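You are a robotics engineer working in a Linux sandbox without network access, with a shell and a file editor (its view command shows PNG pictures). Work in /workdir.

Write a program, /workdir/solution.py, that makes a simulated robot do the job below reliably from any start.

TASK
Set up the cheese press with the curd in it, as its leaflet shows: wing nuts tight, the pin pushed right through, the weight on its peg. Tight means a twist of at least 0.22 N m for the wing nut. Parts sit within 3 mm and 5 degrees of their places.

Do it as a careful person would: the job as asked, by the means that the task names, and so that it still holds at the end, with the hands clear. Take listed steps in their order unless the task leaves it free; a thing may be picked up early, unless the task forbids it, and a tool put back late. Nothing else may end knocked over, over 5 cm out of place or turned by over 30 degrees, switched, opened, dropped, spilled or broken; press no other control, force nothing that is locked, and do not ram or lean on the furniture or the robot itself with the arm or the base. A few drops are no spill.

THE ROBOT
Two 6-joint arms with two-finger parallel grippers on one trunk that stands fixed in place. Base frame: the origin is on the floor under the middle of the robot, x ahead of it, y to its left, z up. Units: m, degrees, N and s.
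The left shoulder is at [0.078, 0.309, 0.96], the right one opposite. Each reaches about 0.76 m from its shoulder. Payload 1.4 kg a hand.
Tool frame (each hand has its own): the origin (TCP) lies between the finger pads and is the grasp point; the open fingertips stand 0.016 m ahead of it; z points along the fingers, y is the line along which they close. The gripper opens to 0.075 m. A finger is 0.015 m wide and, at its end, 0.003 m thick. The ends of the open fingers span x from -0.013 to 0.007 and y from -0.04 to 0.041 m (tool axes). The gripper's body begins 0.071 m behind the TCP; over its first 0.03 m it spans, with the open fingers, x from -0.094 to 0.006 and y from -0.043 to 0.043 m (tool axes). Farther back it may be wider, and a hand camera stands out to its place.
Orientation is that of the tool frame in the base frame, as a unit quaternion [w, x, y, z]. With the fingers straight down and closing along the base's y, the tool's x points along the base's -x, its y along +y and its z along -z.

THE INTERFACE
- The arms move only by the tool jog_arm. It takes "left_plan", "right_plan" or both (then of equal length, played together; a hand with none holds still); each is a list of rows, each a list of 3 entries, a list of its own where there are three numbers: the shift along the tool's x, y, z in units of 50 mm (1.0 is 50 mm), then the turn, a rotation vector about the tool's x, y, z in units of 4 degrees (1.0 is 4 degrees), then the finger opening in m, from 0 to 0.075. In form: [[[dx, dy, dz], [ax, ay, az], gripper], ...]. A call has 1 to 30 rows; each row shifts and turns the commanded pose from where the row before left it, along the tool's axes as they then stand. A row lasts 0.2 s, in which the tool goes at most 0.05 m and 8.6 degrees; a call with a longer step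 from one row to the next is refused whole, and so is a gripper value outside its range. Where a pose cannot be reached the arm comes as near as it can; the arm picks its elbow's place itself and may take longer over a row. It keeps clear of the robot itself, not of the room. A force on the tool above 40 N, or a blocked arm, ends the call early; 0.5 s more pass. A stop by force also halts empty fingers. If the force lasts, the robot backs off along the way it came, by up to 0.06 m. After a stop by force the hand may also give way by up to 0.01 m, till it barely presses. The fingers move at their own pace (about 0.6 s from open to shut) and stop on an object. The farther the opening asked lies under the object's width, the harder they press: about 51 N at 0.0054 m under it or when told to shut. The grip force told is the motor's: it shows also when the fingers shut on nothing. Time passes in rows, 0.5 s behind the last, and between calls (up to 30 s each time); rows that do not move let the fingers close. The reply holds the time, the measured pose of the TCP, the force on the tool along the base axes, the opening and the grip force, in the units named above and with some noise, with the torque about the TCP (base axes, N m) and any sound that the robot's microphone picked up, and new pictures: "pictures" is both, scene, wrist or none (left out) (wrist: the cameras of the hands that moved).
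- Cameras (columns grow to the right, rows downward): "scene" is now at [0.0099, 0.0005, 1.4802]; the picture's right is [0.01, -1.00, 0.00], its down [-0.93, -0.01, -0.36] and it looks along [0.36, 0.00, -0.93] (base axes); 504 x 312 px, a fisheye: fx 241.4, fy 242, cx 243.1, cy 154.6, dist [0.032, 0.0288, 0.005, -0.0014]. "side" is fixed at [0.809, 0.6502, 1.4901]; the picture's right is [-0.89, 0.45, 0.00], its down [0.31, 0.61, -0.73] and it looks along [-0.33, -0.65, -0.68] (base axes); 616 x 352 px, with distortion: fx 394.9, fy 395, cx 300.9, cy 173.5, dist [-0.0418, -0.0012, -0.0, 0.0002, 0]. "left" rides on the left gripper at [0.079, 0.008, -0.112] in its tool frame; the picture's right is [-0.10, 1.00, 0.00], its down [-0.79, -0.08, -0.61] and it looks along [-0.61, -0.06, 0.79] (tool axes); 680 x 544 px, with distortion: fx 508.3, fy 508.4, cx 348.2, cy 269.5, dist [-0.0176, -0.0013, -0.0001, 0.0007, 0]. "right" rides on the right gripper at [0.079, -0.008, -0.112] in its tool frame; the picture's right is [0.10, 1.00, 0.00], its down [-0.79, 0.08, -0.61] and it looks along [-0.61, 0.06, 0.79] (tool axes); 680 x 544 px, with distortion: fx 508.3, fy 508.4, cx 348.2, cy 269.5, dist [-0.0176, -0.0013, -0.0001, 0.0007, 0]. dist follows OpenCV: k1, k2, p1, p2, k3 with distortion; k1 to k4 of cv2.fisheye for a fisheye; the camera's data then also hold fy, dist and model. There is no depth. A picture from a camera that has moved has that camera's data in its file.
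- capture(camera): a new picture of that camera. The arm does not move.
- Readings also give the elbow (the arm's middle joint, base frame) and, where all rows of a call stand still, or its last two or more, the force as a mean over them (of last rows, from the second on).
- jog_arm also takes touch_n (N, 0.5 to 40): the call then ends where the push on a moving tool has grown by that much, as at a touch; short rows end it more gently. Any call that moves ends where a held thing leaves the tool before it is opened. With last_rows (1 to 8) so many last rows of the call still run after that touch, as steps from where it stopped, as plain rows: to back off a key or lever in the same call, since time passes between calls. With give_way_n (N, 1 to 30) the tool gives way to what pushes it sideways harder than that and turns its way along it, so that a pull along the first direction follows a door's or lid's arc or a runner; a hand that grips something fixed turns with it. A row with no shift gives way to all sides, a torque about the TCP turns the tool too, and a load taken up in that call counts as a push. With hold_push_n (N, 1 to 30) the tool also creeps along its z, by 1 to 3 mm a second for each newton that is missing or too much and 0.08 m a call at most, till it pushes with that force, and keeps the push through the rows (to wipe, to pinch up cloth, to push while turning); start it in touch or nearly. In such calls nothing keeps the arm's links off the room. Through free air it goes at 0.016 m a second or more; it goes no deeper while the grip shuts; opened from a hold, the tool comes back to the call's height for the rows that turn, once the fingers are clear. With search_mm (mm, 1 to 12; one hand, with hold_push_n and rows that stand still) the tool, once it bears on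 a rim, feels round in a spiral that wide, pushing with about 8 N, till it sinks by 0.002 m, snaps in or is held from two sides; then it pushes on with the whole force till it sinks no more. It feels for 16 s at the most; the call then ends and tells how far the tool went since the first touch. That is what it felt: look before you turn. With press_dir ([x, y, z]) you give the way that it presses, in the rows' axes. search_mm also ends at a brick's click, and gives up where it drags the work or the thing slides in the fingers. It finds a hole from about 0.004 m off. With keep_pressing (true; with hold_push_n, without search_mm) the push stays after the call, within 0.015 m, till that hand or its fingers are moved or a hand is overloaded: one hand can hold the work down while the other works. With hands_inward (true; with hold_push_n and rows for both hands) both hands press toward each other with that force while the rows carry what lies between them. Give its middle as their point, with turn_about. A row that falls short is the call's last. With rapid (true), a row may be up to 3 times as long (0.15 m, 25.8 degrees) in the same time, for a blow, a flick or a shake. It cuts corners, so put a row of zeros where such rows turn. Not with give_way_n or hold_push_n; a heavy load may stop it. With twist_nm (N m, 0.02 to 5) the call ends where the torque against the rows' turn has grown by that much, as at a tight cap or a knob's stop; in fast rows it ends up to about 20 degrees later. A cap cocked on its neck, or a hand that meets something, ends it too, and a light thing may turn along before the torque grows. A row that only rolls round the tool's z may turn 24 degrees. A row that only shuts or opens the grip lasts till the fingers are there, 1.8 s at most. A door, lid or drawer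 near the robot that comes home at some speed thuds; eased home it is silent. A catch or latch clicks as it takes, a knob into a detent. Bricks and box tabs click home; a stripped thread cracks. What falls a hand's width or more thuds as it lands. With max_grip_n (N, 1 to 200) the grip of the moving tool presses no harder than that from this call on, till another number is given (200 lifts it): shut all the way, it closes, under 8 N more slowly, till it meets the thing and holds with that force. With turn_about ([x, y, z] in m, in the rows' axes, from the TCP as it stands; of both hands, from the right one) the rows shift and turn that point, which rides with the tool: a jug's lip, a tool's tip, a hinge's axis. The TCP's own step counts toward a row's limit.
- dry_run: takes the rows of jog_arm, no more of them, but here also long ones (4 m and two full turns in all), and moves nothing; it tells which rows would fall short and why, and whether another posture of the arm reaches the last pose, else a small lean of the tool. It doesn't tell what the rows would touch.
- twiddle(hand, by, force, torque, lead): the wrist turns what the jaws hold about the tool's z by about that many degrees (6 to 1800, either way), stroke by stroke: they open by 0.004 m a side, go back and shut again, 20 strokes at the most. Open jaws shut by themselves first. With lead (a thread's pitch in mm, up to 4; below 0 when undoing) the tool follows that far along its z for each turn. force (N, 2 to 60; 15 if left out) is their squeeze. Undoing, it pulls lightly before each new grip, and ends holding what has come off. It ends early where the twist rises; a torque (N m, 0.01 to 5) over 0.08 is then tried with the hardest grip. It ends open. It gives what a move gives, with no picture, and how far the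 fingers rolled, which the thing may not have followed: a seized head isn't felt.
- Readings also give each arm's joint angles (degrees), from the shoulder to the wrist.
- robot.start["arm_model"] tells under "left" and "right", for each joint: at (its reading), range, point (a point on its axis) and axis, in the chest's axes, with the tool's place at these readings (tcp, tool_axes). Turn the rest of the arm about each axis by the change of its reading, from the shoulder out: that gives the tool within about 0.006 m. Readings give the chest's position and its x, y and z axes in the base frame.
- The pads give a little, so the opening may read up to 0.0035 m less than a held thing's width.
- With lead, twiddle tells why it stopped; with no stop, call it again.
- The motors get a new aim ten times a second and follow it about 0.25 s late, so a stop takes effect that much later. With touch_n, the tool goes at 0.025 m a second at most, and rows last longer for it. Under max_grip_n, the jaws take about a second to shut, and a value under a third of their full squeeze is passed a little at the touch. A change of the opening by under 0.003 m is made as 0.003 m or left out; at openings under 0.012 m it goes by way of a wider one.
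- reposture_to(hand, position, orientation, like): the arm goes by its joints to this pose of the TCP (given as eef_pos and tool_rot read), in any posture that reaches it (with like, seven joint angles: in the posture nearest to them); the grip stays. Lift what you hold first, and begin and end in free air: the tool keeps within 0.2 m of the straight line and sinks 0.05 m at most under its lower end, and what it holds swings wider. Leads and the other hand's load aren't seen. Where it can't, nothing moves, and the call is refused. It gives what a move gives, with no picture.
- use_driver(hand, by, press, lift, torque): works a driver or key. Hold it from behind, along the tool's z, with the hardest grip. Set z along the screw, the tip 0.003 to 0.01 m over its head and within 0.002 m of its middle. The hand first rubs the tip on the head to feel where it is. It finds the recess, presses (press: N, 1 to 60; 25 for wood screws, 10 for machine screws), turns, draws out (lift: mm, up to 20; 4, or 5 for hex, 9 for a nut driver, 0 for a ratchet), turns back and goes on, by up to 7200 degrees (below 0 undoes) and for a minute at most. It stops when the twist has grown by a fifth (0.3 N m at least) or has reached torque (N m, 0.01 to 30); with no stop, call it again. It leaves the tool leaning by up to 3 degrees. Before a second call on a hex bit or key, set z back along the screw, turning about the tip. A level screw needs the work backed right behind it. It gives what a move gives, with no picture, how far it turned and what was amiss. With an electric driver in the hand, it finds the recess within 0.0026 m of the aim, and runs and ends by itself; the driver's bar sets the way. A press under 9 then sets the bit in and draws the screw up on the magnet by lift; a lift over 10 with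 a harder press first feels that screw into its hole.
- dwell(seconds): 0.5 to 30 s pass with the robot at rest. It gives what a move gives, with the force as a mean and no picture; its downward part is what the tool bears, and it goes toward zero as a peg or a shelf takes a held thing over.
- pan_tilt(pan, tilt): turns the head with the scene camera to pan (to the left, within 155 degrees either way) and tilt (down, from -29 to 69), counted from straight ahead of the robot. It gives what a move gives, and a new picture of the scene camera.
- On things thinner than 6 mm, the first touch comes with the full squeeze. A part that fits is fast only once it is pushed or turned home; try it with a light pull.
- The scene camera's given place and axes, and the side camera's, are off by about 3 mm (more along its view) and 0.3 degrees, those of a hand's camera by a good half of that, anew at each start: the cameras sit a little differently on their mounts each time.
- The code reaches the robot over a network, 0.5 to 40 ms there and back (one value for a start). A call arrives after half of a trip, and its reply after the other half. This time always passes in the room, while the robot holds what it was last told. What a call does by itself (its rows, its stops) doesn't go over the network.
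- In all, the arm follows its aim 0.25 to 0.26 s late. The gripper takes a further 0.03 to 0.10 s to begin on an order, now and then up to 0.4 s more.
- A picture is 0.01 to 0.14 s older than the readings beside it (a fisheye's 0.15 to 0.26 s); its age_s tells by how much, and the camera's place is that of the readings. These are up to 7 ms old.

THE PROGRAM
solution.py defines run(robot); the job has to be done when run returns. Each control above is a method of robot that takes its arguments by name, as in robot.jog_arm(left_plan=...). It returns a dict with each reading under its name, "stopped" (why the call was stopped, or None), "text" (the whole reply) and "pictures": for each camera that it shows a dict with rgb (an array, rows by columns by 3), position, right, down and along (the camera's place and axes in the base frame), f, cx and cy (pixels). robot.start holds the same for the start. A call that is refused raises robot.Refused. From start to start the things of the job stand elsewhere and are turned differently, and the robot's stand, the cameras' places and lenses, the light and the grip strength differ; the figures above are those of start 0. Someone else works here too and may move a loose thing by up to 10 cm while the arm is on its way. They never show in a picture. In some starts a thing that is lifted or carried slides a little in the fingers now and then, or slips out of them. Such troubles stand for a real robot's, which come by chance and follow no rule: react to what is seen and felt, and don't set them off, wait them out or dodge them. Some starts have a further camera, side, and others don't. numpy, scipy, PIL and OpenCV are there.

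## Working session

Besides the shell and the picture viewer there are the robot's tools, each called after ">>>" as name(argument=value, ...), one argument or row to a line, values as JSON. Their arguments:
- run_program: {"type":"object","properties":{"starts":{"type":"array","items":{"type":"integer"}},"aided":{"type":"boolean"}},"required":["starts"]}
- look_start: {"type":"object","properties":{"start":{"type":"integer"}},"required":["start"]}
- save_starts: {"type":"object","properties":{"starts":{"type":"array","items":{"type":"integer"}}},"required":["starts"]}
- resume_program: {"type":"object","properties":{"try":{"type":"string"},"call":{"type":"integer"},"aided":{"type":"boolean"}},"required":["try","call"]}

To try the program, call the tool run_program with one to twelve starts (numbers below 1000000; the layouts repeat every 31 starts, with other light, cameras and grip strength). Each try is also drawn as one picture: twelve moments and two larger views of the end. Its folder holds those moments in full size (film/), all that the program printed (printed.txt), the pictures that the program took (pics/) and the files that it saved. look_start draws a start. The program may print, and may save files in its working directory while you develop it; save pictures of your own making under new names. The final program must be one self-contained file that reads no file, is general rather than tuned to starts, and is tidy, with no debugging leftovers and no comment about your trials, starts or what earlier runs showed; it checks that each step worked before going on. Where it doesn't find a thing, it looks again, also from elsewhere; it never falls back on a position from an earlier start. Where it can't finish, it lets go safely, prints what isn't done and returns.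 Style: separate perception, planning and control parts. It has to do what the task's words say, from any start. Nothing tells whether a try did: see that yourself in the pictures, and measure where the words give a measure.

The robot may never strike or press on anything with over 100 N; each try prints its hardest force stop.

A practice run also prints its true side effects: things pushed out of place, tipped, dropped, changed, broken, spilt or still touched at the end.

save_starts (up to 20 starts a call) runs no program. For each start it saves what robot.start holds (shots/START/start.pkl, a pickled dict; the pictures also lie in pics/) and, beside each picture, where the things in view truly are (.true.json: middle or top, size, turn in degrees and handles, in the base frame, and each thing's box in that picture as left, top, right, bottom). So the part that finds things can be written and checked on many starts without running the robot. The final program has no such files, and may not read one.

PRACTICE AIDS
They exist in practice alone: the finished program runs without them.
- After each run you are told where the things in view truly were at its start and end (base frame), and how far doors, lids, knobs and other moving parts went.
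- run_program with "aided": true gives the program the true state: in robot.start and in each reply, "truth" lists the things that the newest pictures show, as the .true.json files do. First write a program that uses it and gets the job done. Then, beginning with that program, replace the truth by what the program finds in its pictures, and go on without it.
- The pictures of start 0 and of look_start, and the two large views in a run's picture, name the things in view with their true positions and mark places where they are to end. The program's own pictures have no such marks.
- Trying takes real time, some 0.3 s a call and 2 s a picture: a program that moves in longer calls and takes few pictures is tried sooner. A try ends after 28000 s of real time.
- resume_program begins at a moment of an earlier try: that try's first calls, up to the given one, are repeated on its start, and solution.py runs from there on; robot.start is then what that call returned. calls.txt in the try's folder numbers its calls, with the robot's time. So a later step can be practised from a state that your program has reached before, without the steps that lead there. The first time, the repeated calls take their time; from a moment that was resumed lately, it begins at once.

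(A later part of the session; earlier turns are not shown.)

```bash
cd /workdir && export OMP_NUM_THREADS=1 OPENBLAS_NUM_THREADS=1; python dev/dry.py -v $(ls /workdir/runs/032_start2/ck_* | tail -1) | grep -A8 "plan plunger" | cut -c1-150; sed -n 1,303p src/24_search.py | sed -n 84,242p; cat tmp/sv.py; cat tmp/all.sh
```

```text
1686 plan plunger left pinch 0 cost 1.3 tilt 16
1691     stroke 28 miss [ 2.1 -1.7  2.4]
1693     stroke 28 miss [ 1.5 -0.3  1.6]
1695     stroke 0 miss [-0.8  0.4 -0.9]
1695   reach True miss [1.1 0.1 0.6]
1697   grip left gap 21.0 force 0.0
1702    lift 59.6/35 aside 4.3 tilt 1.5 inhand [0. 0. 0.][0. 0. 0.]
1708    lift 52.8/35 aside 4.5 tilt 1.7 inhand [0. 0. 0.][0. 0. 0.]
1710     stroke 12 miss [ 3.4 -1.5 -1.6]

FREE, LEVEL = spread_of(4, 8), spread_of([5, 5, 0.05], [0.02, 0.02, 5])


class Search:
    """Finds things on the table by their colours and edges in a set of views."""

    CELL = 0.006
    LEVELS = np.array([0.005, 0.014, 0.023, 0.031, 0.041, 0.054, 0.075])

    def __init__(self, scene, sheets, cells):
        self.scene, self.sheets = scene, sheets
        self.low, self.cells = cells.min(axis=0) - 0.16, cells
        self.size = tuple(np.round((cells.max(axis=0) + 0.16 - self.low) / self.CELL).astype(int) + 1)
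        self.ground = scene.ground(cells)
        voxels = np.dstack([np.repeat(cells[:, None], len(self.LEVELS), 1), self.ground[:, None] + self.LEVELS])
        self.pixels = [s.view.lens.index(carry(inverse(s.view.pose()), voxels)) for s in sheets]

    def slots(self, places):
        return tuple(np.moveaxis(np.round((places - self.low) / self.CELL).astype(int), -1, 0))

    def evidence(self, stuff):
        """For each cell and level, how well the views agree that this stuff is there."""
        labels = np.array([sheet.labels.ravel()[pixels] for sheet, pixels in zip(self.sheets, self.pixels)])
        volume = np.zeros(self.size + (len(self.LEVELS),), np.float32)
        volume[self.slots(self.cells)] = likeness(stuff)[labels].sum(axis=0) / (np.sum(labels != UNKNOWN, axis=0) + 1)
        return volume

    def guesses(self, kind):
        """Resting poses that fill the evidence and leave little of it round them; some for each rest."""
        shape, poses = SHAPES[kind], []
        volume = self.evidence(shape.stuff)
        strength = cv2.blur(volume.max(axis=2), (2, 2))[self.slots(self.cells)]
        seeds = np.argsort(-strength)[:2500]
        seeds = seeds[strength[seeds] >= min(0.3 * strength.max(), strength.max())]
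        for number, down in enumerate(RESTS[kind]):
            rest, found = resting(kind, down), []
            patterns = [(np.maximum(volume, -0.2), *self.pattern(shape, rest))]
            if kind == "base":
                studs = np.c_[STUDS * MM, np.full(4, 0.031)]
                patterns.append((cv2.dilate(self.evidence("red"), np.ones((2, 2))), studs, np.full(4, 0.25)))
            upright = kind in ROUND and not down[0]
            for yaw in [0] if upright else spaced(0, 2 * np.pi, min(0.5, 0.008 / shape.reach + 0.02)):
                scores = sum(self.gather(filled, seeds, spin(turn(Z * yaw), probes)) @ weights
                             for filled, probes, weights in patterns)
                found += [(scores[i], seeds[i], yaw) for i in np.argsort(-scores)[:60 if upright else 8]]
            kept = []
            for _, cell, yaw in sorted(found, reverse=True)[:400]:
                pose = shift([*self.cells[cell], self.ground[cell]]) @ turn(Z * yaw) @ rest
                near = [other for other in kept if norm(carry(other, shape.middle) - carry(pose, shape.middle)) < 0.025]
                if len(kept) < (3 if number else 6) and len(near) < 2 and all(unlike(kind, pose, o) for o in near):
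                    kept.append(pose)
            poses += kept
        return poses

    def pattern(self, shape, rest):
        """Places inside a resting shape and round it, and how much the evidence at each counts."""
        span = spaced(*both(shape.reach + 0.008), max(0.004, shape.reach / 12))
        probes = grid(span, span, self.LEVELS)
        local = carry(inverse(rest), probes)
        gaps = np.min([s.distance(local) for s in shape.solids if s.stuff == shape.stuff], axis=0)
        if shape.shiny:
            gaps[shape.distance(carry(inverse(rest), probes + 0.014 * Z)) < 0] = 1
        inner, outer = (at_most(probes[pick], 60)[0]
                        for pick in (gaps < MM, (shape.distance(local) > 0.005) & (gaps < 0.012)))
        return np.vstack([inner, outer]), np.repeat([1 / len(inner), -0.6 / len(outer)], [len(inner), len(outer)])

    def gather(self, volume, seeds, probes):
        offsets = np.round(probes[:, :2] / self.CELL).astype(int)
        rows, columns = (at[:, None] + by for at, by in zip(self.slots(self.cells[seeds]), offsets.T))
        levels = np.searchsorted(self.LEVELS, probes[:, 2] - MM)
        return volume[rows.clip(0, self.size[0] - 1), columns.clip(0, self.size[1] - 1), levels]

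    def best_sheets(self, shape, pose, count):
        areas = [s.colour_score(shape, (inverse(s.view.pose()) @ pose)[None], 30)[1] for s in self.sheets]
        return [self.sheets[i] for i in np.argsort(areas)[::-1][:count] if areas[i] > 0]

    def score(self, shape, poses, sheets):
        """How well each pose fits, and what a perfect fit of the first would give."""
        scores, full = np.zeros(len(poses)), 1
        for sheet in sheets:
            part, most = sheet.scores(shape, inverse(sheet.view.pose()) @ poses)
            scores, full = scores + part, full + most
        return scores, full

    def polish(self, kind, pose, rounds):
        shape = SHAPES[kind]
        sheets, middle = self.best_sheets(shape, pose, 5), carry(pose, shape.middle)
        swing, flat = min(16, 0.65 / shape.reach), 0.001 if kind in FLAT else 1
        stretch = pose[:3, :3] * (1 + 9 * np.ptp(shape.bounds, axis=0)) @ pose[:3, :3].T

        def moved(steps):
            turns = steps[..., 3:] - (kind in ROUND) * (steps[..., 3:] @ pose[:3, 2])[..., None] * pose[:3, 2]
            return shift(steps[..., :3] @ stretch) @ turn(turns, middle) @ pose

        spread = spread_of([3, 3, 3 * flat], [swing * flat, swing * flat, swing])
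        return moved(climb(lambda steps, _: self.score(shape, moved(steps), sheets)[0], spread, self.scene.rng, rounds))

    def likelihood(self, kind, pose):
        """Parts mostly stand upright, and none floats."""
        corners = carry(pose, SHAPES[kind].corners)
        gap = np.min(corners[:, 2] - self.scene.ground(corners[:, :2]))
        upright = -spin(pose @ symmetries(kind), RESTS[kind][0])[:, 2].min()
        posture = np.interp(upright, [-0.8, -0.4, 0.4, 0.8], [0.7, 0.88, 0.88, 1])
        return posture * np.interp(abs(gap), [0.004, 0.015], [1, 0.6])

    def laid_flat(self, kind, pose):
        """The same place, but in the nearest rest on what is under it."""
        shape = SHAPES[kind]
        downs = np.vstack([spin(pose @ symmetries(kind), unit(down)) for down in RESTS[kind]])
        middle = carry(pose, shape.middle)
        level = turn(align(downs[np.argmin(downs[:, 2])], -Z), middle) @ pose
        corners = carry(level, shape.corners)
        return shift(Z * (self.scene.ground(middle[None, :2])[0] - corners[:, 2].min())) @ level

    def rough_fit(self, kind, pose):
        (score,), full = self.score(SHAPES[kind], pose[None], self.sheets)
        return score / (full + 500) * self.likelihood(kind, pose)

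    def fitted(self, kind, pose, spread):
        """A thing fitted to the edges near a pose, and how well it fits, from nought to about one."""
        thing = Thing(kind, pose, spread)
        views = [sheet.view for sheet in self.best_sheets(thing.shape, pose, 6)]
        adjust(views, [thing], [thing.error], reaches=(6, 3))
        edges = support(matches_of(views, [thing], self.scene.things, 3)) * self.likelihood(kind, thing.pose())
        return thing, 0.7 * edges + 0.3 * self.rough_fit(kind, thing.pose())

    def best_of(self, kind, poses):
        found = [(None, 0)]
        for pose in poses:
            if kind not in FLAT:
                found.append(self.fitted(kind, pose, FREE))
            thing, fit = self.fitted(kind, pose if kind in FLAT else self.laid_flat(kind, pose), LEVEL)
            found.append((thing, fit + 0.02))
        return max(found, key=lambda entry: entry[1])

    def find(self, kind):
        """The best fitting thing of a kind, and how well it fits."""
        guesses = sorted(self.guesses(kind), key=lambda pose: -self.rough_fit(kind, pose))[:10]
        poses = sorted((self.polish(kind, pose, 3) for pose in guesses), key=lambda pose: -self.rough_fit(kind, pose))
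        best = self.best_of(kind, [self.polish(kind, pose, 5) for pose in poses[:4]])
        if best[0]:
            axes = {"nut": [X, -X], "base": [Z], "bridge": [Z], "lever": [X, Y, Z]}.get(kind, [X])
            axes = [] if kind in EITHER_END + ("board", "holder") else axes
            middle = SHAPES[kind].solids[0].corners.mean(axis=0)
            others = [best[0].pose() @ turn(axis * (90 if kind == "nut" else 180) * DEG, middle) for axis in axes]
            best = max(best, self.best_of(kind, others), key=lambda entry: entry[1])
        return best


def unlike(kind, first, second):
    """Whether two poses of a part are more than a small step apart."""
    shape = SHAPES[kind]
    axes = [2] if kind in ROUND or kind == "pin" else [0, 2]
    cosines = np.sum(first[:3, axes] * second[:3, axes], axis=0)
    if kind in EITHER_END + ("board", "holder", "nut"):
        cosines[0] = abs(cosines[0])
    return norm(carry(first, shape.middle) - carry(second, shape.middle)) > 0.016 or cosines.min() < np.cos(35 * DEG)

import sys, pickle; sys.path[:0]=['/workdir/dev','/workdir/tmp']
from viz import *
import json
STARTS=[0,1,2,3,5,7,11,16,19,21,27,30]
def truth(s):
    out={}
    for c in ['scene','side','left','right']:
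        try: t=json.load(open(f'/workdir/shots/{s%31}/pics/000_{c}.true.json'))['things']
        except: continue
        for x in t: out.setdefault((x['name'],tuple(x['centre'])),x)
    return [x for x in out.values() if x['name'] in KIND]
def loose_spread(k): return LEVEL if k in FLAT else FREE
def load(s):
    start,log,moves=pickle.load(open(f'/workdir/runs/{"010" if s in STARTS else "013"}_start{s}/survey.pkl','rb'))
    limbs={h:Limb(start,h) for h in HANDS}; views=[]
    for cam,pic,st in log:
        post={h:Posture(limbs[h],*st[h]) for h in HANDS}
        views.append(View(pic,limbs[cam].camera if cam in HANDS else Frame(read_camera(pic),spread_of(4,0.35)),post))
    return start,limbs,views
NEW=[4,6,8,9,12,14,15,18,20,26,28,29]
def check(s,things):
    T=truth(s); out=[]
    for k in COUNTS:
        ts=[t for t in things if t.kind==k]; ref=[x for x in T if KIND[x['name']]==k]
        if len(ts)<COUNTS[k]: out.append(f'{k} MISSING')
        for t in ts:
            f=getattr(t,'fit',[0])[0]
            if not ref:
                continue
            x=min(ref,key=lambda x:norm(x['centre']-t.middle())); d=norm(x['centre']-t.middle())/MM; R=t.pose()[:3,:3]
            tilt=angle_between(R[:,2],Z)/DEG
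            if k in EITHER_END: tilt=min(tilt,180-tilt)
            a=0 if k=='pin' else abs(tilt-x['tilt']); b=0
            if k in('base','bridge','lever','nut') and x['tilt']<20:
                b=abs((np.arctan2(R[1,0],R[0,0])/DEG-x['yaw']+180)%360-180)
                if k=='nut': b=min(b,180-b)
            if k=='pin': b=abs((np.arctan2(R[1,2],R[0,2])/DEG-x['yaw']-90+180)%360-180); b=min(b,180-b)
            if d>9 or a>6 or b>6: out.append(f'{k} f{f:.2f} **{d:.0f}mm tilt {tilt:.0f}/{x["tilt"]} yaw {b:.0f}')
            elif f<0.5: out.append(f'{k} f{f:.2f}')
    return ', '.join(out)
def save(s,sc,views):
    pickle.dump(({h:[e.value for e in l.errors()] for h,l in sc.limbs.items()},[v.postures[v.camera.parent].error.value for v in views[1:]],[(t.kind,t.pose()) for t in sc.things]),open(f'/workdir/tmp/fnd{s}.pkl','wb'))
def found(s):
    start,limbs,views=load(s); L,E,T=pickle.load(open(f'/workdir/tmp/fnd{s}.pkl','rb'))
    for h in HANDS:
        for e,x in zip(limbs[h].errors(),L[h]): e.value=x
    for v,e in zip(views[1:],E): v.postures[v.camera.parent].error.value=e
    sc=Scene(limbs); sc.table.learn(sc.sheets(views[:1],True)[0],sc.rng); sc.things=[Thing(k,P,loose_spread(k)) for k,P in T]
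    if s in STARTS: sc.table.leaflets[1]=shift([0.8,-.3,.74])
    return start,sc,views
export OMP_NUM_THREADS=1 OPENBLAS_NUM_THREADS=1; (python3 q3.py 4 6 8 9 12 14 15 18 20 26 28 29 > o1 2>&1 &  python3 q3.py 0 1 2 3 5 7 11 16 19 21 27 30 > o2 2>&1; wait); cat o1 o2
```

```bash
cd /workdir && export OMP_NUM_THREADS=1 OPENBLAS_NUM_THREADS=1; python - <<'EOF'
import sys; sys.path.insert(0,'/workdir/dev')
from ed import *
sub('26','''    def search(self, sheets''','''    def review(self, views):
        """Forgets the loose parts that the views do not bear out, and looks for all that is missing."""
        self.follow(views, [], reaches=(8, 5))
        self.tie(views, self.loose() + self.all("base"), (6, 4, 3))
        self.things = [thing for thing in self.things
                       if thing not in self.loose() or thing.kind == "board" or self.fit(thing, views) > 0.3]
        self.search(self.sheets(views), list(COUNTS), self.cells(Search.CELL))
        for thing in self.loose():
            thing.recentre()

    def search(self, sheets''')
sub('90','''    def bring_base''','''    def review(self):
        """Looks over the whole table again, for what has been missed, moved or dropped."""
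        self.hands.park()
        self.scene.unseen_height = 0.12
        try:
            views = self.hands.look_round(7)
        finally:
            self.scene.unseen_height = 0
        self.scene.review(views)

    def find(self, kind, place):
        """The loose part of a kind that lies nearest to a place, seen from close by."""
        for _ in range(3):
            for thing in sorted(set(self.scene.all(kind)) & set(self.scene.loose()), key=lambda t: norm(t.middle() - place)):
                if self.hands.inspect(thing, 0.04) or self.hands.inspect(thing, 0.14):
                    return thing
                self.scene.things.remove(thing)
            self.review()
        raise Trouble(f"the {kind} is not to be seen")

    def bring_base''')
sub('90','''        thing = min((t for t in scene.loose() if t.kind == seat.kind), key=lambda t: norm(t.middle() - place))
        for _ in range(6):
            if not hands.inspect(thing, 0.04) and not hands.inspect(thing, 0.13):
                raise Trouble(f"the {thing.kind} is not to be seen")
''','''        for _ in range(6):
            thing = self.find(seat.kind, place)
''')
sub('90','''raise Trouble(f"the {thing.kind} cannot be brought''','''raise Trouble(f"the {seat.kind} cannot be brought''')
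sub('dev/harness.py',"trace(Hands, 'watch'","""trace(Scene, 'review', lambda s, r, v: 'review ' + ', '.join(f'{t.kind} {(t.middle()/MM).round().astype(int)} {s.fit(t, v):.2f}' for t in s.loose() if t.kind != 'board'))
trace(Hands, 'watch'""")
sub('dev/dry.py',"G['Scene'].fit =","G['Scene'].review = lambda *a: None; G['Scene'].fit =")
EOF
./build.sh dev/harness.py dev/x_lever.py; python dev/dry.py -v $(ls /workdir/runs/032_start2/ck_* | tail -1) | grep -A80 "plan plunger" | cut -c1-150 | head -60
```

```text
1629 plan plunger left pinch 0 cost 1.3 tilt 16
1634     stroke 28 miss [ 3.3 -0.9  3.7]
1636     stroke 28 miss [ 2.9 -0.5  3.2]
1638     stroke 28 miss [ 2.1 -0.3  2.3]
1640     stroke 0 miss [-2.   1.  -2.1]
1645     stroke 28 miss [ 1.4 -0.2  1.5]
1647     stroke 0 miss [-3.   1.2 -3.2]
1651     stroke 28 miss [ 0.4 -0.   0.5]
1653     stroke 0 miss [-3.3  1.2 -3.5]
1657     stroke 28 miss [0.1 0.  0.1]
1659     stroke 0 miss [-3.4  1.2 -3.6]
1661 TROUBLE the fingers do not get round the plunger t: 1312.7
left_eef_pos: [0.312, 0.4049, 0.988]
left_tool_rot: [0.057, -0.176, 0.983, 0.018]
left_wrist_force: [2.6, 1.5, -0.8]
left_mean force: [2.8, 
--- 2: t 1661 cpu 5 done 9
```

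```bash
cd /workdir && export OMP_NUM_THREADS=1 OPENBLAS_NUM_THREADS=1; python - <<'EOF'
import sys; sys.path.insert(0,'/workdir/dev')
from ed import *
sub('70','''        costs = (np.sum(np.maximum(1 - np.abs(last - first) / self.LEAST, 0) ** 2, axis=1) + (aside / 0.003) ** 2
''','''        moves = np.minimum(np.abs(last - first), np.sign(last - first) * (first - farthest))
        costs = (np.sum(np.clip(1 - moves / self.LEAST, 0, 1.3) ** 2, axis=1) + (aside / 0.003) ** 2
''')
EOF
./build.sh dev/harness.py dev/x_lever.py; python dev/dry.py -v $(ls /workdir/runs/032_start2/ck_* | tail -1) | grep -A80 "plan plunger" | cut -c1-150 | head -60
```

```text
1676 plan plunger left pinch 0 cost 1.3 tilt 16
1682     stroke 28 miss [ 2.3 -2.5  2.1]
1684     stroke 28 miss [ 3.1 -0.7  3.3]
1686     stroke 28 miss [ 2.2 -0.4  2.4]
1688     stroke 0 miss [-2.3  0.4 -2.1]
1692     stroke 28 miss [ 1.3 -0.3  1.4]
1694     stroke 0 miss [-3.3  0.6 -3.1]
1699     stroke 28 miss [ 0.4 -0.1  0.4]
1701     stroke 0 miss [-3.6  0.7 -3.4]
1705     stroke 28 miss [ 0.1 -0.   0.1]
1707     stroke 0 miss [-3.6  0.7 -3.5]
1709 TROUBLE the fingers do not get round the plunger t: 1312.7
left_eef_pos: [0.312, 0.4049, 0.988]
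left_tool_rot: [0.057, -0.176, 0.983, 0.018]
left_wrist_force: [2.6, 1.5, -0.8]
left_mean force: [2.8, 
--- 2: t 1709 cpu 6 done 9
```

```bash
cd /workdir && export OMP_NUM_THREADS=1 OPENBLAS_NUM_THREADS=1; cat > tmp/x_dbg.py <<'EOF'
trace(Rig, 'stroke', lambda s, r, arm, st, tool, short=0: f'       q {arm.joints()/DEG} head {arm.heading} lag {(arm.aim-arm.posture.read)/DEG} move {(arm.chain.solve(st.before(tool, short)) - arm.chain.solve(st.before(tool, short+st.length)))/DEG} cmd {(arm.command-arm.aim)/DEG}')
EOF
./build.sh dev/harness.py dev/x_lever.py tmp/x_dbg.py; python dev/dry.py -v $(ls /workdir/runs/032_start2/ck_* | tail -1) | grep -A12 "plan plunger" | cut -c1-220
```

```text
1734 plan plunger left pinch 0 cost 1.3 tilt 16
1739     stroke 28 miss [ 1.9 -1.5  2.1]
1739        q [11.5 61.3 46.2 56.6 87.1 -4.4] head [ 1.  1. -1. -1.  1.  1.] lag [-0.1 -0.4  1.2 -0.6  0.2  0. ] move [ 0.8  4.  -1.5 -2.2  2.5  1.5] cmd [ 0.3 -0.6  1.  -2.5  0.4  1.7]
1741     stroke 28 miss [ 1.9 -0.4  2.1]
1741        q [11.5 60.9 47.1 56.  87.3 -4.4] head [ 1.  1. -1. -1.  1.  1.] lag [0.  0.  0.4 0.  0.  0. ] move [ 0.8  4.  -1.5 -2.2  2.5  1.5] cmd [ 0.2 -1.   2.2 -3.   0.6  1.7]
1743     stroke 0 miss [-1.1  0.4 -1.1]
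1743        q [12.2 65.7 44.5 54.8 89.8 -3. ] head [ 1.  1. -1. -1.  1.  1.] lag [ 0.  -0.  -0.2 -0.   0.   0. ] move [ 0.7  4.8 -3.1 -1.3  2.4  1.5] cmd [ 0.2 -0.9  2.4 -3.   0.6  1.7]
1743   reach True miss [1.4 0.1 0.8]
1744   grip left gap 21.0 force 0.0
1750    lift 59.7/35 aside 4.8 tilt 1.6 inhand [0. 0. 0.][0. 0. 0.]
1756    lift 52.6/35 aside 4.4 tilt 1.6 inhand [0. 0. 0.][0. 0. 0.]
1758     stroke 12 miss [ 3.3 -1.4 -2. ]
1758        q [40.7 15.7 93.5 61.6 98.9 46.6] head [ 1. -1.  1. -1.  1.  1.] lag [ 0.4  0.2 -0.7  1.4  0.4  0.3] move [ 0.8 -1.6  4.7 -4.4  1.5  1.3] cmd [ 0.3 -2.6  2.4 -2.9  0.7  1.8]
```

```bash
cd /workdir && export OMP_NUM_THREADS=1 OPENBLAS_NUM_THREADS=1; python - <<'EOF'
import sys; sys.path.insert(0,'/workdir/dev')
from ed import *
sub('dev/fake.py',"        for h in L.HANDS: s.r[h+'_wrist_torque']=[0,0,0.6]\n","        for h in L.HANDS: s.r[h+'_wrist_torque']=[0,0,0.6]\n        if s.r['stopped']: h='left' if left_plan else 'right'; s.T[h]=s.c[h].tool(s.q[h])\n")
EOF
./build.sh dev/harness.py dev/x_lever.py; python dev/dry.py -v $(ls /workdir/runs/032_start2/ck_* | tail -1) | grep -A80 "plan plunger" | grep -vE "^[0-9]+ +(sway|stroke)" | cut -c1-150 | head -40
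```

```text
1763 plan plunger left pinch 0 cost 1.3 tilt 16
1770   reach True miss [-0.  0.  0.]
1771   grip left gap 21.0 force 0.0
1777    lift 59.8/35 aside 0.2 tilt 0.0 inhand [0. 0. 0.][0. 0. 0.]
1782    lift 50.2/35 aside 0.1 tilt 0.0 inhand [0. 0. 0.][0. 0. 0.]
1784    lift 46.0/35 aside 0.1 tilt 2.0 inhand [0. 0. 0.][0. 0. 0.]
1786    lift 42.0/35 aside 0.0 tilt 1.3 inhand [0. 0. 0.][0. 0. 0.]
1788    lift 34.3/35 aside 0.0 tilt 0.0 inhand [0. 0. 0.][0. 0. 0.]
1791    lift 27.2/35 aside 0.2 tilt 0.0 inhand [0. 0. 0.][0. 0. 0.]
1796    lift -3.0/35 aside 0.2 tilt 0.0 inhand [0. 0. 0.][0. 0. 0.]
1804 == CK 9plunger
1812 inspect lever True at [ 608.7 -322.3  769. ] yaw 79.1 tilt 0.0
1812 plan lever right pinch 8 cost 6.9 tilt 20 -> stage
1821   reach True miss [ 0. -0.  0.]
1822   grip right gap 13.0 force 0.2
1842 inspect lever True at [ 444.  -133.5  759. ] yaw 15.7 tilt 0.0
1842 plan lever right pinch 1 cost 3.6 tilt 30
1849   reach True miss [ 0.1 -0.   0. ]
1850   grip right gap 13.0 force 0.2
1856    lift 48.6/22 aside 1.5 tilt 0.5 inhand [0. 0. 0.][0. 0. 0.]
1860    lift 38.5/22 aside 1.1 tilt 0.4 inhand [0. 0. 0.][0. 0. 0.]
1860 == CK hover
1862    lift 34.4/22 aside 1.1 tilt 1.4 inhand [0. 0. 0.][0. 0. 0.]
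1864    lift 29.1/22 aside 0.1 tilt 1.0 inhand [0. 0. 0.][0. 0. 0.]
1866    lift 21.3/22 aside 0.1 tilt 0.0 inhand [0. 0. 0.][0. 0. 0.]
1869    lift 15.1/22 aside 0.6 tilt 0.2 inhand [0. 0. 0.][0. 0. 0.]
1873    lift -3.0/22 aside 0.2 tilt 0.0 inhand [0. 0. 0.][0. 0. 0.]
1873 == CK in
1877    lift -0.0/22 aside 0.1 tilt 0.0 inhand [0. 0. 0.][0. 0. 0.]
1877    lift -0.0/22 aside 0.1 tilt 0.0 inhand [0. 0. 0.][0. 0. 0.]
1877 [68.1 -0.  39.4] [0. 0. 0.]
1877 == CK left
--- 2: t 1877 cpu 10 done 10
```

>>> resume_program(
  try="032_start2",
  call=710,
)

```text
start 2: the program ran to its end; ended at 1910 s after 320 calls; force stops 0; side effects: none; picture: runs/033_start2/film.png
truly, at the start (base frame, m): cheese press base middle [0.475, 0.031, 0.817], turned 2.0 degrees; whey dish middle [0.524, 0.464, 0.758], turned 95.0 degrees; cheese mould middle [0.442, 0.224, 0.776], turned -3.0 degrees; cheese curd middle [0.389, 0.327, 0.77], turned -45.0 degrees; round follower middle [0.28, 0.191, 0.763], turned -31.0 degrees; press pillar middle [0.369, 0.4, 0.796], turned -106.0 degrees; press pillar middle [0.279, 0.333, 0.796], turned -66.0 degrees; press bridge middle [0.536, -0.339, 0.78], turned 92.0 degrees; press plunger middle [0.597, 0.189, 0.769], turned 9.0 degrees; press lever middle [0.605, -0.324, 0.769], turned 79.0 degrees; pivot pin middle [0.316, -0.29, 0.754], turned -75.0 degrees; iron weight middle [0.326, -0.423, 0.764], turned 152.0 degrees; wing nut middle [0.457, -0.232, 0.759], turned 20.0 degrees; wing nut middle [0.445, -0.376, 0.759], turned -7.0 degrees; curd board middle [0.431, 0.321, 0.753], turned -87.0 degrees; lever board middle [0.472, -0.322, 0.745], turned -88.0 degrees
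truly, at the end (base frame, m): cheese press base middle [0.372, 0.074, 0.817], turned 7.0 degrees; whey dish middle [0.337, 0.072, 0.777], turned 42.0 degrees; cheese mould middle [0.337, 0.073, 0.798], turned -45.0 degrees; round follower middle [0.338, 0.073, 0.828], turned -40.0 degrees; press pillar middle [0.424, 0.08, 0.814], turned -144.0 degrees; press pillar middle [0.249, 0.06, 0.814], turned -132.0 degrees; press bridge middle [0.336, 0.069, 0.89], turned 7.0 degrees; press plunger middle [0.597, 0.189, 0.769], turned 9.0 degrees; press lever middle [0.605, -0.324, 0.769], turned 79.0 degrees; pivot pin middle [0.316, -0.29, 0.754], turned -75.0 degrees; iron weight middle [0.326, -0.423, 0.764], turned 152.0 degrees; wing nut middle [0.424, 0.08, 0.885], turned -108.0 degrees; curd board middle [0.431, 0.321, 0.753], turned -87.0 degrees; separator leaflet middle [0.824, 0.285, 0.873], turned -90.0 degrees; lever board middle [0.472, -0.322, 0.745], turned -88.0 degrees; cheese press leaflet middle [0.815, -0.213, 0.873], turned -90.0 degrees
 v82 nut fit 0.49 moved [0.1 0.  0.9]
1800 screw False angle 180 gap 0.43
1806   v83 nut fit 0.56 moved [-0.2  0.4 -1.1]
1809     stroke 28 miss [-1.   0.2 -1. ]
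1809   v84 nut fit 0.58 moved [-0.1  0.   0.1]
1811     stroke 0 miss [ 1.6 -1.5  0.9]
1811   v85 nut fit 0.58 moved [ 0.1 -0.2  0. ]
1816     stroke 28 miss [ 1.2 -0.8  1.1]
1816   v86 nut fit 0.56 moved [-0.3  0.3 -0.1]
1818     stroke 0 miss [-1.3  0.6  0.3]
1818   v87 nut fit 0.60 moved [ 0.1 -0.4  0.1]
1818   reach True miss [ 0.3  1.4 -0.3]
1821   grip left gap 16.0 force 10.1
1831   NOTE jog_arm stopped in row 23 (left hand): the torque grew by the amount asked; the commanded pose is now the measured one
1841   grip left gap 16.0 force 39.4
1842     twist 0.41 lag -1.7
1843     twist 0.4 lag -1.9
1844     twist 0.38 lag -2.1
1845     twist 0.4 lag -2.3
1846     twist 0.43 lag -2.6
1847     twist 0.42 lag -2.4
1848     twist 0.45 lag -2.4
1849     twist 0.43 lag -2.6
1850     twist 0.45 lag -2.4
1851     twist 0.47 lag -2.6
1852     twist 0.47 lag -2.5
1853     twist 0.61 lag -3.2
1853   v88 nut fit 0.59 moved [0.4 0.2 1.4]
1857 screw True angle 180 gap 0.30
1858 == CK 8nut call 1000 cpu 41
1868   v89 plunger fit 0.61/0.64 moved [-0. -0. -0.]
1868 inspect plunger True at [598.7 191.7 768.8] yaw -0.1 tilt 0.3
1868 plan plunger left pinch 0 cost 2.7 tilt 15
1876   v90 plunger fit 0.54 moved [ 1.8  0.8 -2.6]
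1878     stroke 28 miss [2.9 8.7 4.6]
1878   v91 plunger fit 0.51 moved [-2.  -0.4 -3.2]
1881     stroke 28 miss [ 1.  -0.5  1.2]
1881   v92 plunger fit 0.59 moved [0.4 0.6 1.1]
1884     stroke 0 miss [ 0.9 -0.2 -1.4]
1884   v93 plunger fit 0.56 moved [0.3 0.4 3. ]
1888     stroke 28 miss [ 0.1  0.3 -0.1]
1888   v94 plunger fit 0.52 moved [-0.6 -0.7 -3.9]
1891     stroke 0 miss [ 0.1 -0.  -1.1]
1891   v95 plunger fit 0.51 moved [-0.9 -1.1 -2.5]
1896     stroke 28 miss [-0.5 -0.1 -1.8]
1896   v96 plunger fit 0.61 moved [1.1 1.5 4.1]
1898     stroke 28 miss [ 0.7 -0.7  1. ]
1898   v97 plunger fit 0.54 moved [-0.2 -0.3 -1.3]
1901     stroke 0 miss [ 0.4  0.8 -0.3]
1901   v98 plunger fit 0.49 moved [-0.9 -1.2 -2. ]
1905     stroke 28 miss [ 0.7 -0.2  0.5]
1905   v99 plunger fit 0.62 moved [1.  1.5 3.5]
1908     stroke 0 miss [ 0.2  0.7 -0.4]
1908   v100 plunger fit 0.49 moved [-1.1 -1.7 -4.6]
1910 TROUBLE the fingers do not get round the plunger t: 1910.1
left_eef_pos: [0.5881, 0.1654, 0.8346]
left_tool_rot: [-0.06, 0.859, 0.481, 0.164]
left_wrist_force: [2.3, 0.2, -3.6]
left_mean force: [0.83
```

```bash
cd /workdir && grep -E "screw|twist|NOTE|review|inspect|plan|lift|scrub|sway|CK" runs/033_start2/printed.txt | cut -c1-230 | head -70; ./ck 033
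```

```text
1324   NOTE jog_arm stopped in row 16 (right hand): the torque grew by the amount asked; the commanded pose is now the measured one
1332     twist 0.4 lag 1.8
1333     twist 0.51 lag 2.8
1337 screw True angle 180 gap -0.38
1338 == CK 7nut call 727 cpu 2
1348 inspect nut True at [ 449.  -374.5  758.9] yaw -6.9 tilt 0.0
1348 plan nut right pinch 0 cost 3.7 tilt 0 -> stage
1383 inspect nut True at [422.6 -52.9 748.9] yaw 12.2 tilt 0.0
1383 plan nut left pinch 2 cost 4.9 tilt 0
1406 inspect nut True at [422.1 -52.1 748.9] yaw -167.3 tilt 0.0
1406 plan nut left pinch 0 cost 4.6 tilt 0
1429 inspect nut True at [421.8 -54.3 750.5] yaw 12.7 tilt 1.9
1429 plan nut left pinch 0 cost 4.4 tilt 14
1462   v24 nut fit 0.63 lift 37.9/12 aside 6.4 tilt 0.9 inhand [ 1.   0.1 -0.2][ 0.4 -0.   0.1]
1467   v25 nut fit 0.65/0.53 lift 25.4/12 aside 2.1 tilt 1.4 inhand [ 1.6  0.3 -1.1][1.2 0.  0.2]
1470   v26 nut fit 0.63/0.48 lift 19.1/12 aside 3.8 tilt 2.8 inhand [ 1.3  0.2 -0.6][ 0.6 -0.1  0.2]
1473   v27 nut fit 0.63/0.50 lift 19.6/12 aside 0.7 tilt 1.0 inhand [ 1.4  0.2 -0.8][ 0.9 -0.1 -0.1]
1479     scrub
1479   v28 nut fit 0.63/0.45 lift 10.7/12 aside 0.8 tilt 0.4 inhand [ 1.3  0.1 -0.8][ 0.7  0.2 -0. ]
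1482     sway force [-0.1  0.4 -0.8]
1482   v29 nut fit 0.61/0.48 lift 5.5/12 aside 0.8 tilt 0.6 inhand [ 1.5  0.2 -0.8][ 0.9 -0.2  0.1]
1486     sway force [-0.5  0.6 -0.3]
1486   v30 nut fit 0.59/0.46 lift 0.3/12 aside 0.4 tilt 0.4 inhand [ 1.6  0.5 -0.8][ 1.7 -0.3  0.8]
1520 screw False angle 90 gap 6.87
1544 screw False angle 180 gap 6.19
1568 screw False angle 180 gap 6.25
1591 screw False angle 180 gap 5.40
1615 screw False angle 180 gap 4.78
1638 screw False angle 180 gap 4.07
1662 screw False angle 180 gap 3.62
1686 screw False angle 180 gap 2.78
1710 screw False angle 180 gap 2.33
1741 screw False angle 180 gap 1.56
1770 screw False angle 180 gap 1.17
1800 screw False angle 180 gap 0.43
1831   NOTE jog_arm stopped in row 23 (left hand): the torque grew by the amount asked; the commanded pose is now the measured one
1842     twist 0.41 lag -1.7
1843     twist 0.4 lag -1.9
1844     twist 0.38 lag -2.1
1845     twist 0.4 lag -2.3
1846     twist 0.43 lag -2.6
1847     twist 0.42 lag -2.4
1848     twist 0.45 lag -2.4
1849     twist 0.43 lag -2.6
1850     twist 0.45 lag -2.4
1851     twist 0.47 lag -2.6
1852     twist 0.47 lag -2.5
1853     twist 0.61 lag -3.2
1857 screw True angle 180 gap 0.30
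1858 == CK 8nut call 1000 cpu 41
1868 inspect plunger True at [598.7 191.7 768.8] yaw -0.1 tilt 0.3
1868 plan plunger left pinch 0 cost 2.7 tilt 15
033_start2 7nut:727 8nut:1000
```

```bash
cd /workdir && export OMP_NUM_THREADS=1; sed -n '/1383 inspect/,/1429 inspect/p' runs/033_start2/printed.txt | cut -c1-100; S=310 N=4 python dev/hv.py 033 89:36 99:36 100:36 12:30 13:30 16:30 17:30
```

```text
1383 inspect nut True at [422.6 -52.9 748.9] yaw 12.2 tilt 0.0
1383 plan nut left pinch 2 cost 4.9 tilt 0
1394   v13 nut fit 0.29 moved [-3.1 -1.9  0. ]
1394   reach False miss [-17.5   3.4 -51.5]
1406   v14 nut fit 0.65/0.19 moved [ 0.2 -0.1 -0. ]
1406 inspect nut True at [422.1 -52.1 748.9] yaw -167.3 tilt 0.0
1406 plan nut left pinch 0 cost 4.6 tilt 0
1418   v15 nut fit 0.26 moved [ 0.2 -0.8 -0. ]
1418   reach False miss [ 11.7  -6.2 -47.9]
1429   v16 nut fit 0.66/0.63 moved [-0.1  0.1  0. ]
1429 inspect nut True at [421.8 -54.3 750.5] yaw 12.7 tilt 1.9
```

View /workdir/tmp/a.png

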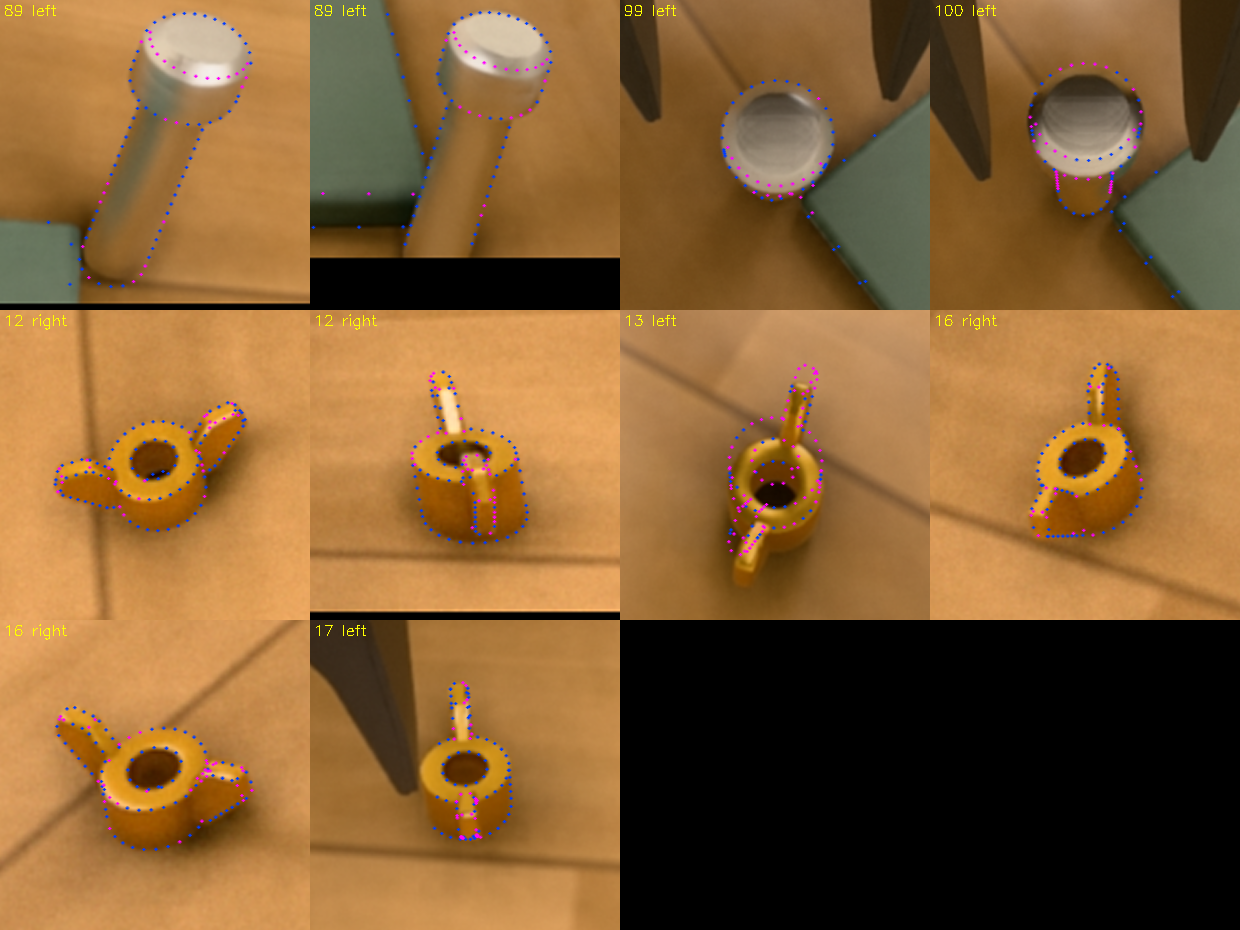

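```bash
cd /workdir && export OMP_NUM_THREADS=1 OPENBLAS_NUM_THREADS=1; grep -n "edges_of\|Outline(" src/* dev/viz.py | cut -c1-120; sed -n 1,83p src/24_search.py; sed -n 1,46p src/22_view.py
```

```text
src/22_view.py:162:    def edges_of(self, thing, things):
src/22_view.py:164:        line = Outline(thing.shape, thing.pose(self.postures), self.pose()[:3, 3])
src/22_view.py:194:        self.points, pixels, normals, self.weights = view.edges_of(thing, things)
src/24_search.py:64:        line, lens = Outline(shape, np.eye(4), inverse(poses[0])[:3, 3]), self.view.lens
dev/viz.py:18:        P,px,n,_=view.edges_of(t,things)
dev/viz.py:25:                P=Outline(sh,T,view.pose()[:3,3]).points; dot(view.project(P).clip(-1e3,2e3),(0,255,255))


def climb(score, spread, rng, rounds=7, count=80):
    """The best step near nought, by drawing steps from a cloud that follows the better ones."""
    mean, cloud = np.zeros(len(spread)), np.diag(np.square(spread))
    for _ in range(rounds):
        steps = mean + rng.normal(size=(count, len(mean))) @ np.linalg.cholesky(cloud).T
        steps[0] = mean
        best = steps[np.argsort(-score(steps, mean))[:count // 8]]
        cloud, mean = 0.35 * cloud + 0.65 * (best - mean).T @ (best - mean) / len(best), best.mean(axis=0)
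    return mean


def at_most(rows, count):
    """Every so many of the rows, and for how many each stands."""
    picked = np.linspace(0, len(rows) - 1, min(count, len(rows))).astype(int)
    return rows[picked], len(rows) / max(len(picked), 1)


def likeness(stuff):
    """How much each label speaks for a stuff."""
    akin = {"pale": {"brass": 0.2, "wood": -0.5}, "brass": {"pale": 0, "dark": 0, "red": -0.3},
            "red": {"dark": -0.2}, "grey": {"dark": -0.2}, "green": {"dark": 0}}.get(stuff, {})
    return np.float32([1 if other == stuff else akin.get(other, -0.8) for other in TINTS] + [0, 0])


class Sheet:
    """What is not yet explained in a view: its pixels' stuffs and the run of its edges."""

    def __init__(self, view, wood, floor=None):
        self.view, self.labels = view, view.labels(wood)
        if floor is not None:
            inside = np.zeros(self.labels.shape, np.uint8)
            inside.ravel()[view.lens.index(carry(inverse(view.pose()), floor))] = 1
            inside[[0, -1]] = inside[:, [0, -1]] = 0
            self.labels[cv2.morphologyEx(inside, cv2.MORPH_CLOSE, np.ones((25, 25), np.uint8)) == 0] = UNKNOWN
        slopes = view.slopes.astype(np.float32)
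        runs = slopes[..., 1:] / (slopes[..., :1] + 0.03 ** 2) * (self.labels != UNKNOWN)[..., None]
        self.runs = (127 * cv2.GaussianBlur(runs, (0, 0), 1.3)).astype(np.int8)

    def explain(self, thing):
        """Blots a thing out; what may lie on a flat one is kept."""
        covered = self.view.covered([(thing.shape, thing.pose(self.view.postures))], 2)
        if thing.kind in FLAT:
            shares = np.bincount(self.labels[covered], minlength=UNKNOWN + 1)
            covered &= ((shares > 0.12 * shares[:UNKNOWN].sum()) | (likeness(thing.shape.stuff) >= 0))[self.labels]
        self.runs[covered], self.labels[covered] = 0, UNKNOWN

    def colour_score(self, shape, poses, count=100):
        """Pixels for and against the shape's stuff under it, for poses in the camera's axes; and their sum."""
        eye = inverse(poses[0])[:3, 3]
        shown = np.sum((eye - shape.tinted[:, 0]) * shape.tinted[:, 1], axis=1) > 0
        if shape.shiny:
            shown &= spin(self.view.pose() @ poses[0], shape.tinted[:, 1])[:, 2] > 0.2
        skin, share = at_most(shape.tinted[shown], count)
        points = carry(poses, skin[:, 0])
        areas = np.maximum(-np.sum(points * spin(poses, skin[:, 1]), axis=-1), 0) / np.maximum(points[..., 2], 0.05) ** 3
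        areas *= share * (1.5 * shape.step * self.view.lens.focal[0]) ** 2
        labels = self.labels.ravel()[self.view.lens.index(points)]
        return np.sum(areas * likeness(shape.stuff)[labels], axis=1), np.sum(areas[0] * (labels[0] != UNKNOWN))

    def scores(self, shape, poses, count=120):
        """The same with its edges as well; its stuff just outside of its rim speaks against it."""
        line, lens = Outline(shape, np.eye(4), inverse(poses[0])[:3, 3]), self.view.lens
        rows, share = at_most(np.c_[line.points, line.tangents, line.out, line.trust], count)
        along = np.subtract(*lens.project(carry(poses[0], np.array([rows[:, :3] + rows[:, 3:6] * shape.step,
                                                                    rows[:, :3]])))) @ [1, 1j]
        weights = 6 * share * rows[:, 9] * np.abs(along)
        across = -np.exp(2j * np.angle(along))
        index = lens.index(carry(poses, rows[:, :3]))
        runs, known = self.runs.reshape(-1, 2)[index], self.labels.ravel()[index] != UNKNOWN
        fits = ((runs[..., 0] * across.real + runs[..., 1] * across.imag) / 127 - 0.1) * known
        colour, area = self.colour_score(shape, poses)
        outside = (rows[:, :3] + 0.005 * rows[:, 6:9])[norm(rows[:, 6:9]) > 0]
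        eye = np.broadcast_to(inverse(poses[0])[:3, 3], outside.shape)
        outside = outside[~shape.crossed(eye, 2 * (outside - eye), 0.003)]
        spilt = self.labels.ravel()[lens.index(carry(poses, outside))] == STUFFS.index(shape.stuff)
        colour = colour - 0.7 * area * spilt.sum(axis=1) / (len(outside) + 1)
        for point, stuff in shape.marks:
            spots = self.labels.ravel()[lens.index(carry(poses, point + grid(*[both(1.5 * MM)] * 2, [0])))]
            colour += area / len(shape.marks) * np.mean((spots == STUFFS.index(stuff)) - 0.3 * (spots < UNKNOWN), 1)
        return colour + fits @ weights, area + 0.5 * weights @ known[0]


class Lens:
    def __init__(self, picture):
        self.size = np.array(picture["rgb"].shape[1::-1])
        self.focal = np.array([picture["f"], picture.get("fy", picture["f"])])
        self.centre = np.array([picture["cx"], picture["cy"]])
        self.dist, self.fisheye = np.array(picture.get("dist", np.zeros(5))), picture.get("model") == "fisheye"

    def project(self, points):
        """Pixels of points given in the camera's axes."""
        depth = np.maximum(points[..., 2], MM)
        x, y, k = points[..., 0] / depth, points[..., 1] / depth, self.dist.tolist()
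        square = x * x + y * y
        if self.fisheye:
            radius = np.sqrt(square) + 1e-9
            angle = np.arctan(radius)
            square = angle * angle
            scale = angle / radius * (1 + square * (k[0] + square * (k[1] + square * (k[2] + square * k[3]))))
            u, v = x * scale, y * scale
        else:
            square = np.minimum(square, 2)
            scale = 1 + square * (k[0] + square * (k[1] + square * k[4])) + 2 * k[2] * y + 2 * k[3] * x
            u, v = x * scale + k[3] * square, y * scale + k[2] * square
        return np.stack([u, v], axis=-1) * self.focal + self.centre

    def shows(self, pixels, border=3):
        return np.all((pixels > border) & (pixels < self.size - 1 - border), axis=-1)

    def index(self, points):
        """The pixel of each point, counted row by row; what lies outside falls on the border."""
        pixels = np.clip(self.project(points) + 0.5, 0, self.size - 1).astype(np.int32)
        return pixels[..., 1] * self.size[0] + pixels[..., 0]

    def covered(self, bodies, grow):
        """Mask of what these bodies, posed in the camera's axes, cover."""
        mask = np.zeros(self.size[::-1], np.uint8)
        for corners in (carry(pose, solid.corners) for shape, pose in bodies for solid in shape.solids):
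            if corners[:, 2].min() > 0.02:
                cv2.fillConvexPoly(mask, cv2.convexHull(self.project(corners).round().astype(np.int32)), 1)
        return cv2.dilate(mask, np.ones((2 * grow + 1,) * 2, np.uint8))


def sample(image, pixels, method=cv2.INTER_LINEAR):
    rows = np.asarray(pixels, np.float32).reshape(-1, pixels.shape[-2], 2)
    return cv2.remap(image, rows, None, method).reshape(pixels.shape[:-1] + image.shape[2:])
```

```bash
cd /workdir && export OMP_NUM_THREADS=1 OPENBLAS_NUM_THREADS=1; python - <<'EOF'
import sys; sys.path.insert(0,'/workdir/dev')
from ed import *
sub('22','''"""The thing's visible edge points with their pixels, normals in the picture and weights."""''','''"""The thing's visible edge points with their pixels, normals in the picture, weights and ways out."""''')
sub('22','unit(along[:, ::-1] * [1, -1]), weights','unit(along[:, ::-1] * [1, -1]), weights, line.out[keep]')
sub('22','self.points, pixels, normals, self.weights = view','self.points, pixels, normals, self.weights, out = view')
sub('22','''        self.rows = np.hstack([slope, np.cross(self.points, slope)])
''','''        self.rows, self.swell = np.hstack([slope, np.cross(self.points, slope)]), np.sum(slope * out, axis=1)
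''')
sub('22','''    def supported(self)''','''    def weighted(self, weights):
        """The rows times their weights, less what a slightly thicker or thinner outline would explain."""
        share = weights * self.swell
        return self.rows.T * weights - np.outer(self.rows.T @ share, share) / (share @ self.swell + (0.25 * MM) ** -2)

    def supported(self)''')
sub('22','weighted = match.rows.T * weights','weighted = match.weighted(weights)')
sub('dev/viz.py','P,px,n,_=','P,px,n,*_=')
sub('20','''    def local(self):
        value = self.error.value
        return shift(value[:3]) @ turn(value[3:], carry(self.guess, self.pivot)) @ self.guess
''','''    def local(self):
        return self.stepped(self.error.value)

    def stepped(self, steps):
        return shift(steps[..., :3]) @ turn(steps[..., 3:], carry(self.guess, self.pivot)) @ self.guess
''')
sub('26','''    def sheets(self, views, whole=False):''','''    def sheets(self, views, whole=False, without=None):''')
sub('26','''            if thing.kind != "board":
                sheet.explain''','''            if thing.kind != "board" and thing is not without:
                sheet.explain''')
sub('26','''    def fit(self, thing''','''    def catch(self, thing, views, spread, seen=None):
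        """Fits a thing that may be off by this spread, too far for its edges alone; tells how well it fits."""
        def score(steps, _):
            poses = thing.stepped(steps)
            return sum(sheet.scores(thing.shape, camera @ poses)[0] for sheet, camera in zip(sheets, cameras))

        sheets, first, found = self.sheets(views, True, thing), thing.local(), []
        cameras = [inverse(view.pose()) @ thing.pose(view.postures) @ inverse(first) for view in views]
        for width in (0, 0.6, 1, 1.5):
            thing.assume(first, thing.error.spread, thing.parent, thing.pivot)
            if width:
                thing.guess = thing.stepped(climb(score, width * spread, self.rng, 6, 160))
            self.follow(views, [thing], seen, (8, 4, 3))
            found.append((self.fit(thing, views) + 0.03 * (not width), thing.guess))
        thing.assume(max(found, key=lambda entry: entry[0])[1], thing.error.spread, thing.parent, thing.pivot)
        self.follow(views, [thing], seen, (8, 4, 3))
        return self.fit(thing, views)

    def fit(self, thing''')
EOF
./build.sh dev/harness.py dev/x_lever.py; cat > tmp/z.py <<'EOF'
import sys; sys.path.insert(0,'/workdir/dev')
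from hlib import *
import hv
for n in (13,15,17):
    sc,V,free,seen,_=hv.get('033',n); t=free[-1]; t.assume(t.guess,spread_of([3,3,1.2],[1.5,1.5,4])); t0=time.process_time()
    f=sc.catch(t,V,spread_of([5,5,1.5],[2,2,5])); print(n,'%.2f'%f,t.middle()/MM,'%.1fs'%(time.process_time()-t0))
data=[]
for n in range(89,101):
    sc,V,free,seen,_=hv.get('033',n); data.append((sc,V,free[-1]))
P0=data[0][2].pose()
def make(D=22,l=45,h=55.3,d=16.6,s=0.5,S=0.3,r=13.8): return Shape([Tube(r,0,l,'grey'),Tube(D,l,h,'grey',soft=s),Tube(d,h,58,'grey',soft=S)],step=2.5,shiny=True)
def refit(sh):
    out=[]
    for sc,V,t in data:
        t.assume(P0,spread_of([3,3,1.2],[1.5,1.5,4])); t.shape=sh
        for v in V: v.postures[v.camera.parent].error.value*=0
        sc.follow(V,[t],reaches=(12,6,3)); out.append(t.middle()/MM)
    return np.array(out)
def total(sh):
    a=b=0
    for sc,V,t in data:
        t.shape=sh
        for m in matches_of(V,[t],sc.things,3): a+=m.weights@np.max(m.clear*np.exp(-0.5*(m.offsets/0.9)**2),axis=1); b+=m.weights.sum()
    return a/b
o=refit(SHAPES['plunger']); print('old',o.mean(0),o.std(0),total(SHAPES['plunger']))
P=dict(D=22,l=45,h=55.3,d=16.6,s=0.5,S=0.3,r=13.8)
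for st in (1,.5,.25):
    o=refit(make(**P)); best=total(make(**P)); print(o.mean(0),o.std(0),'%.2f'%best,P)
    for k in P:
        for sg in(1,-1):
            while True:
                Q=dict(P); Q[k]=round(Q[k]+sg*st,2); v=total(make(**Q))
                if v<=best or Q[k]<0: break
                P,best=Q,v
o=refit(make(**P)); print(o.T,'%.2f'%best,P)
EOF
python tmp/z.py
```

```text
13 0.67 [423.77 -51.94 749.05] 0.8s
15 0.59 [426.22 -53.96 748.47] 0.8s
17 0.62 [423.75 -53.72 750.26] 0.8s
old [599.1  192.93 768.64] [0.62 0.57 0.16] 0.5471684876742757
[599.45 193.01 768.71] [0.44 0.48 0.36] 0.52 {'D': 22, 'l': 45, 'h': 55.3, 'd': 16.6, 's': 0.5, 'S': 0.3, 'r': 13.8}
[599.26 192.82 768.83] [0.33 0.57 0.32] 0.53 {'D': 22, 'l': 45, 'h': 55.3, 'd': 15.6, 's': 0.5, 'S': 0.3, 'r': 13.8}
[599.26 192.83 768.93] [0.32 0.55 0.32] 0.55 {'D': 22, 'l': 45, 'h': 54.8, 'd': 15.6, 's': 0.5, 'S': 0.3, 'r': 13.8}
[[598.94 599.61 599.49 599.43 598.93 599.42 598.92 599.38 599.4  599.53 599.21 598.57]
 [191.9  193.11 193.11 193.15 192.21 193.21 192.27 193.22 193.19 193.11 193.25 191.91]
 [769.79 769.1  768.65 768.57 769.25 768.73 769.06 768.74 768.66 768.69 768.81 768.37]] 0.56 {'D': 22, 'l': 45, 'h': 54.55, 'd': 15.85, 's': 0.25, 'S': 0.55, 'r': 13.8}
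```

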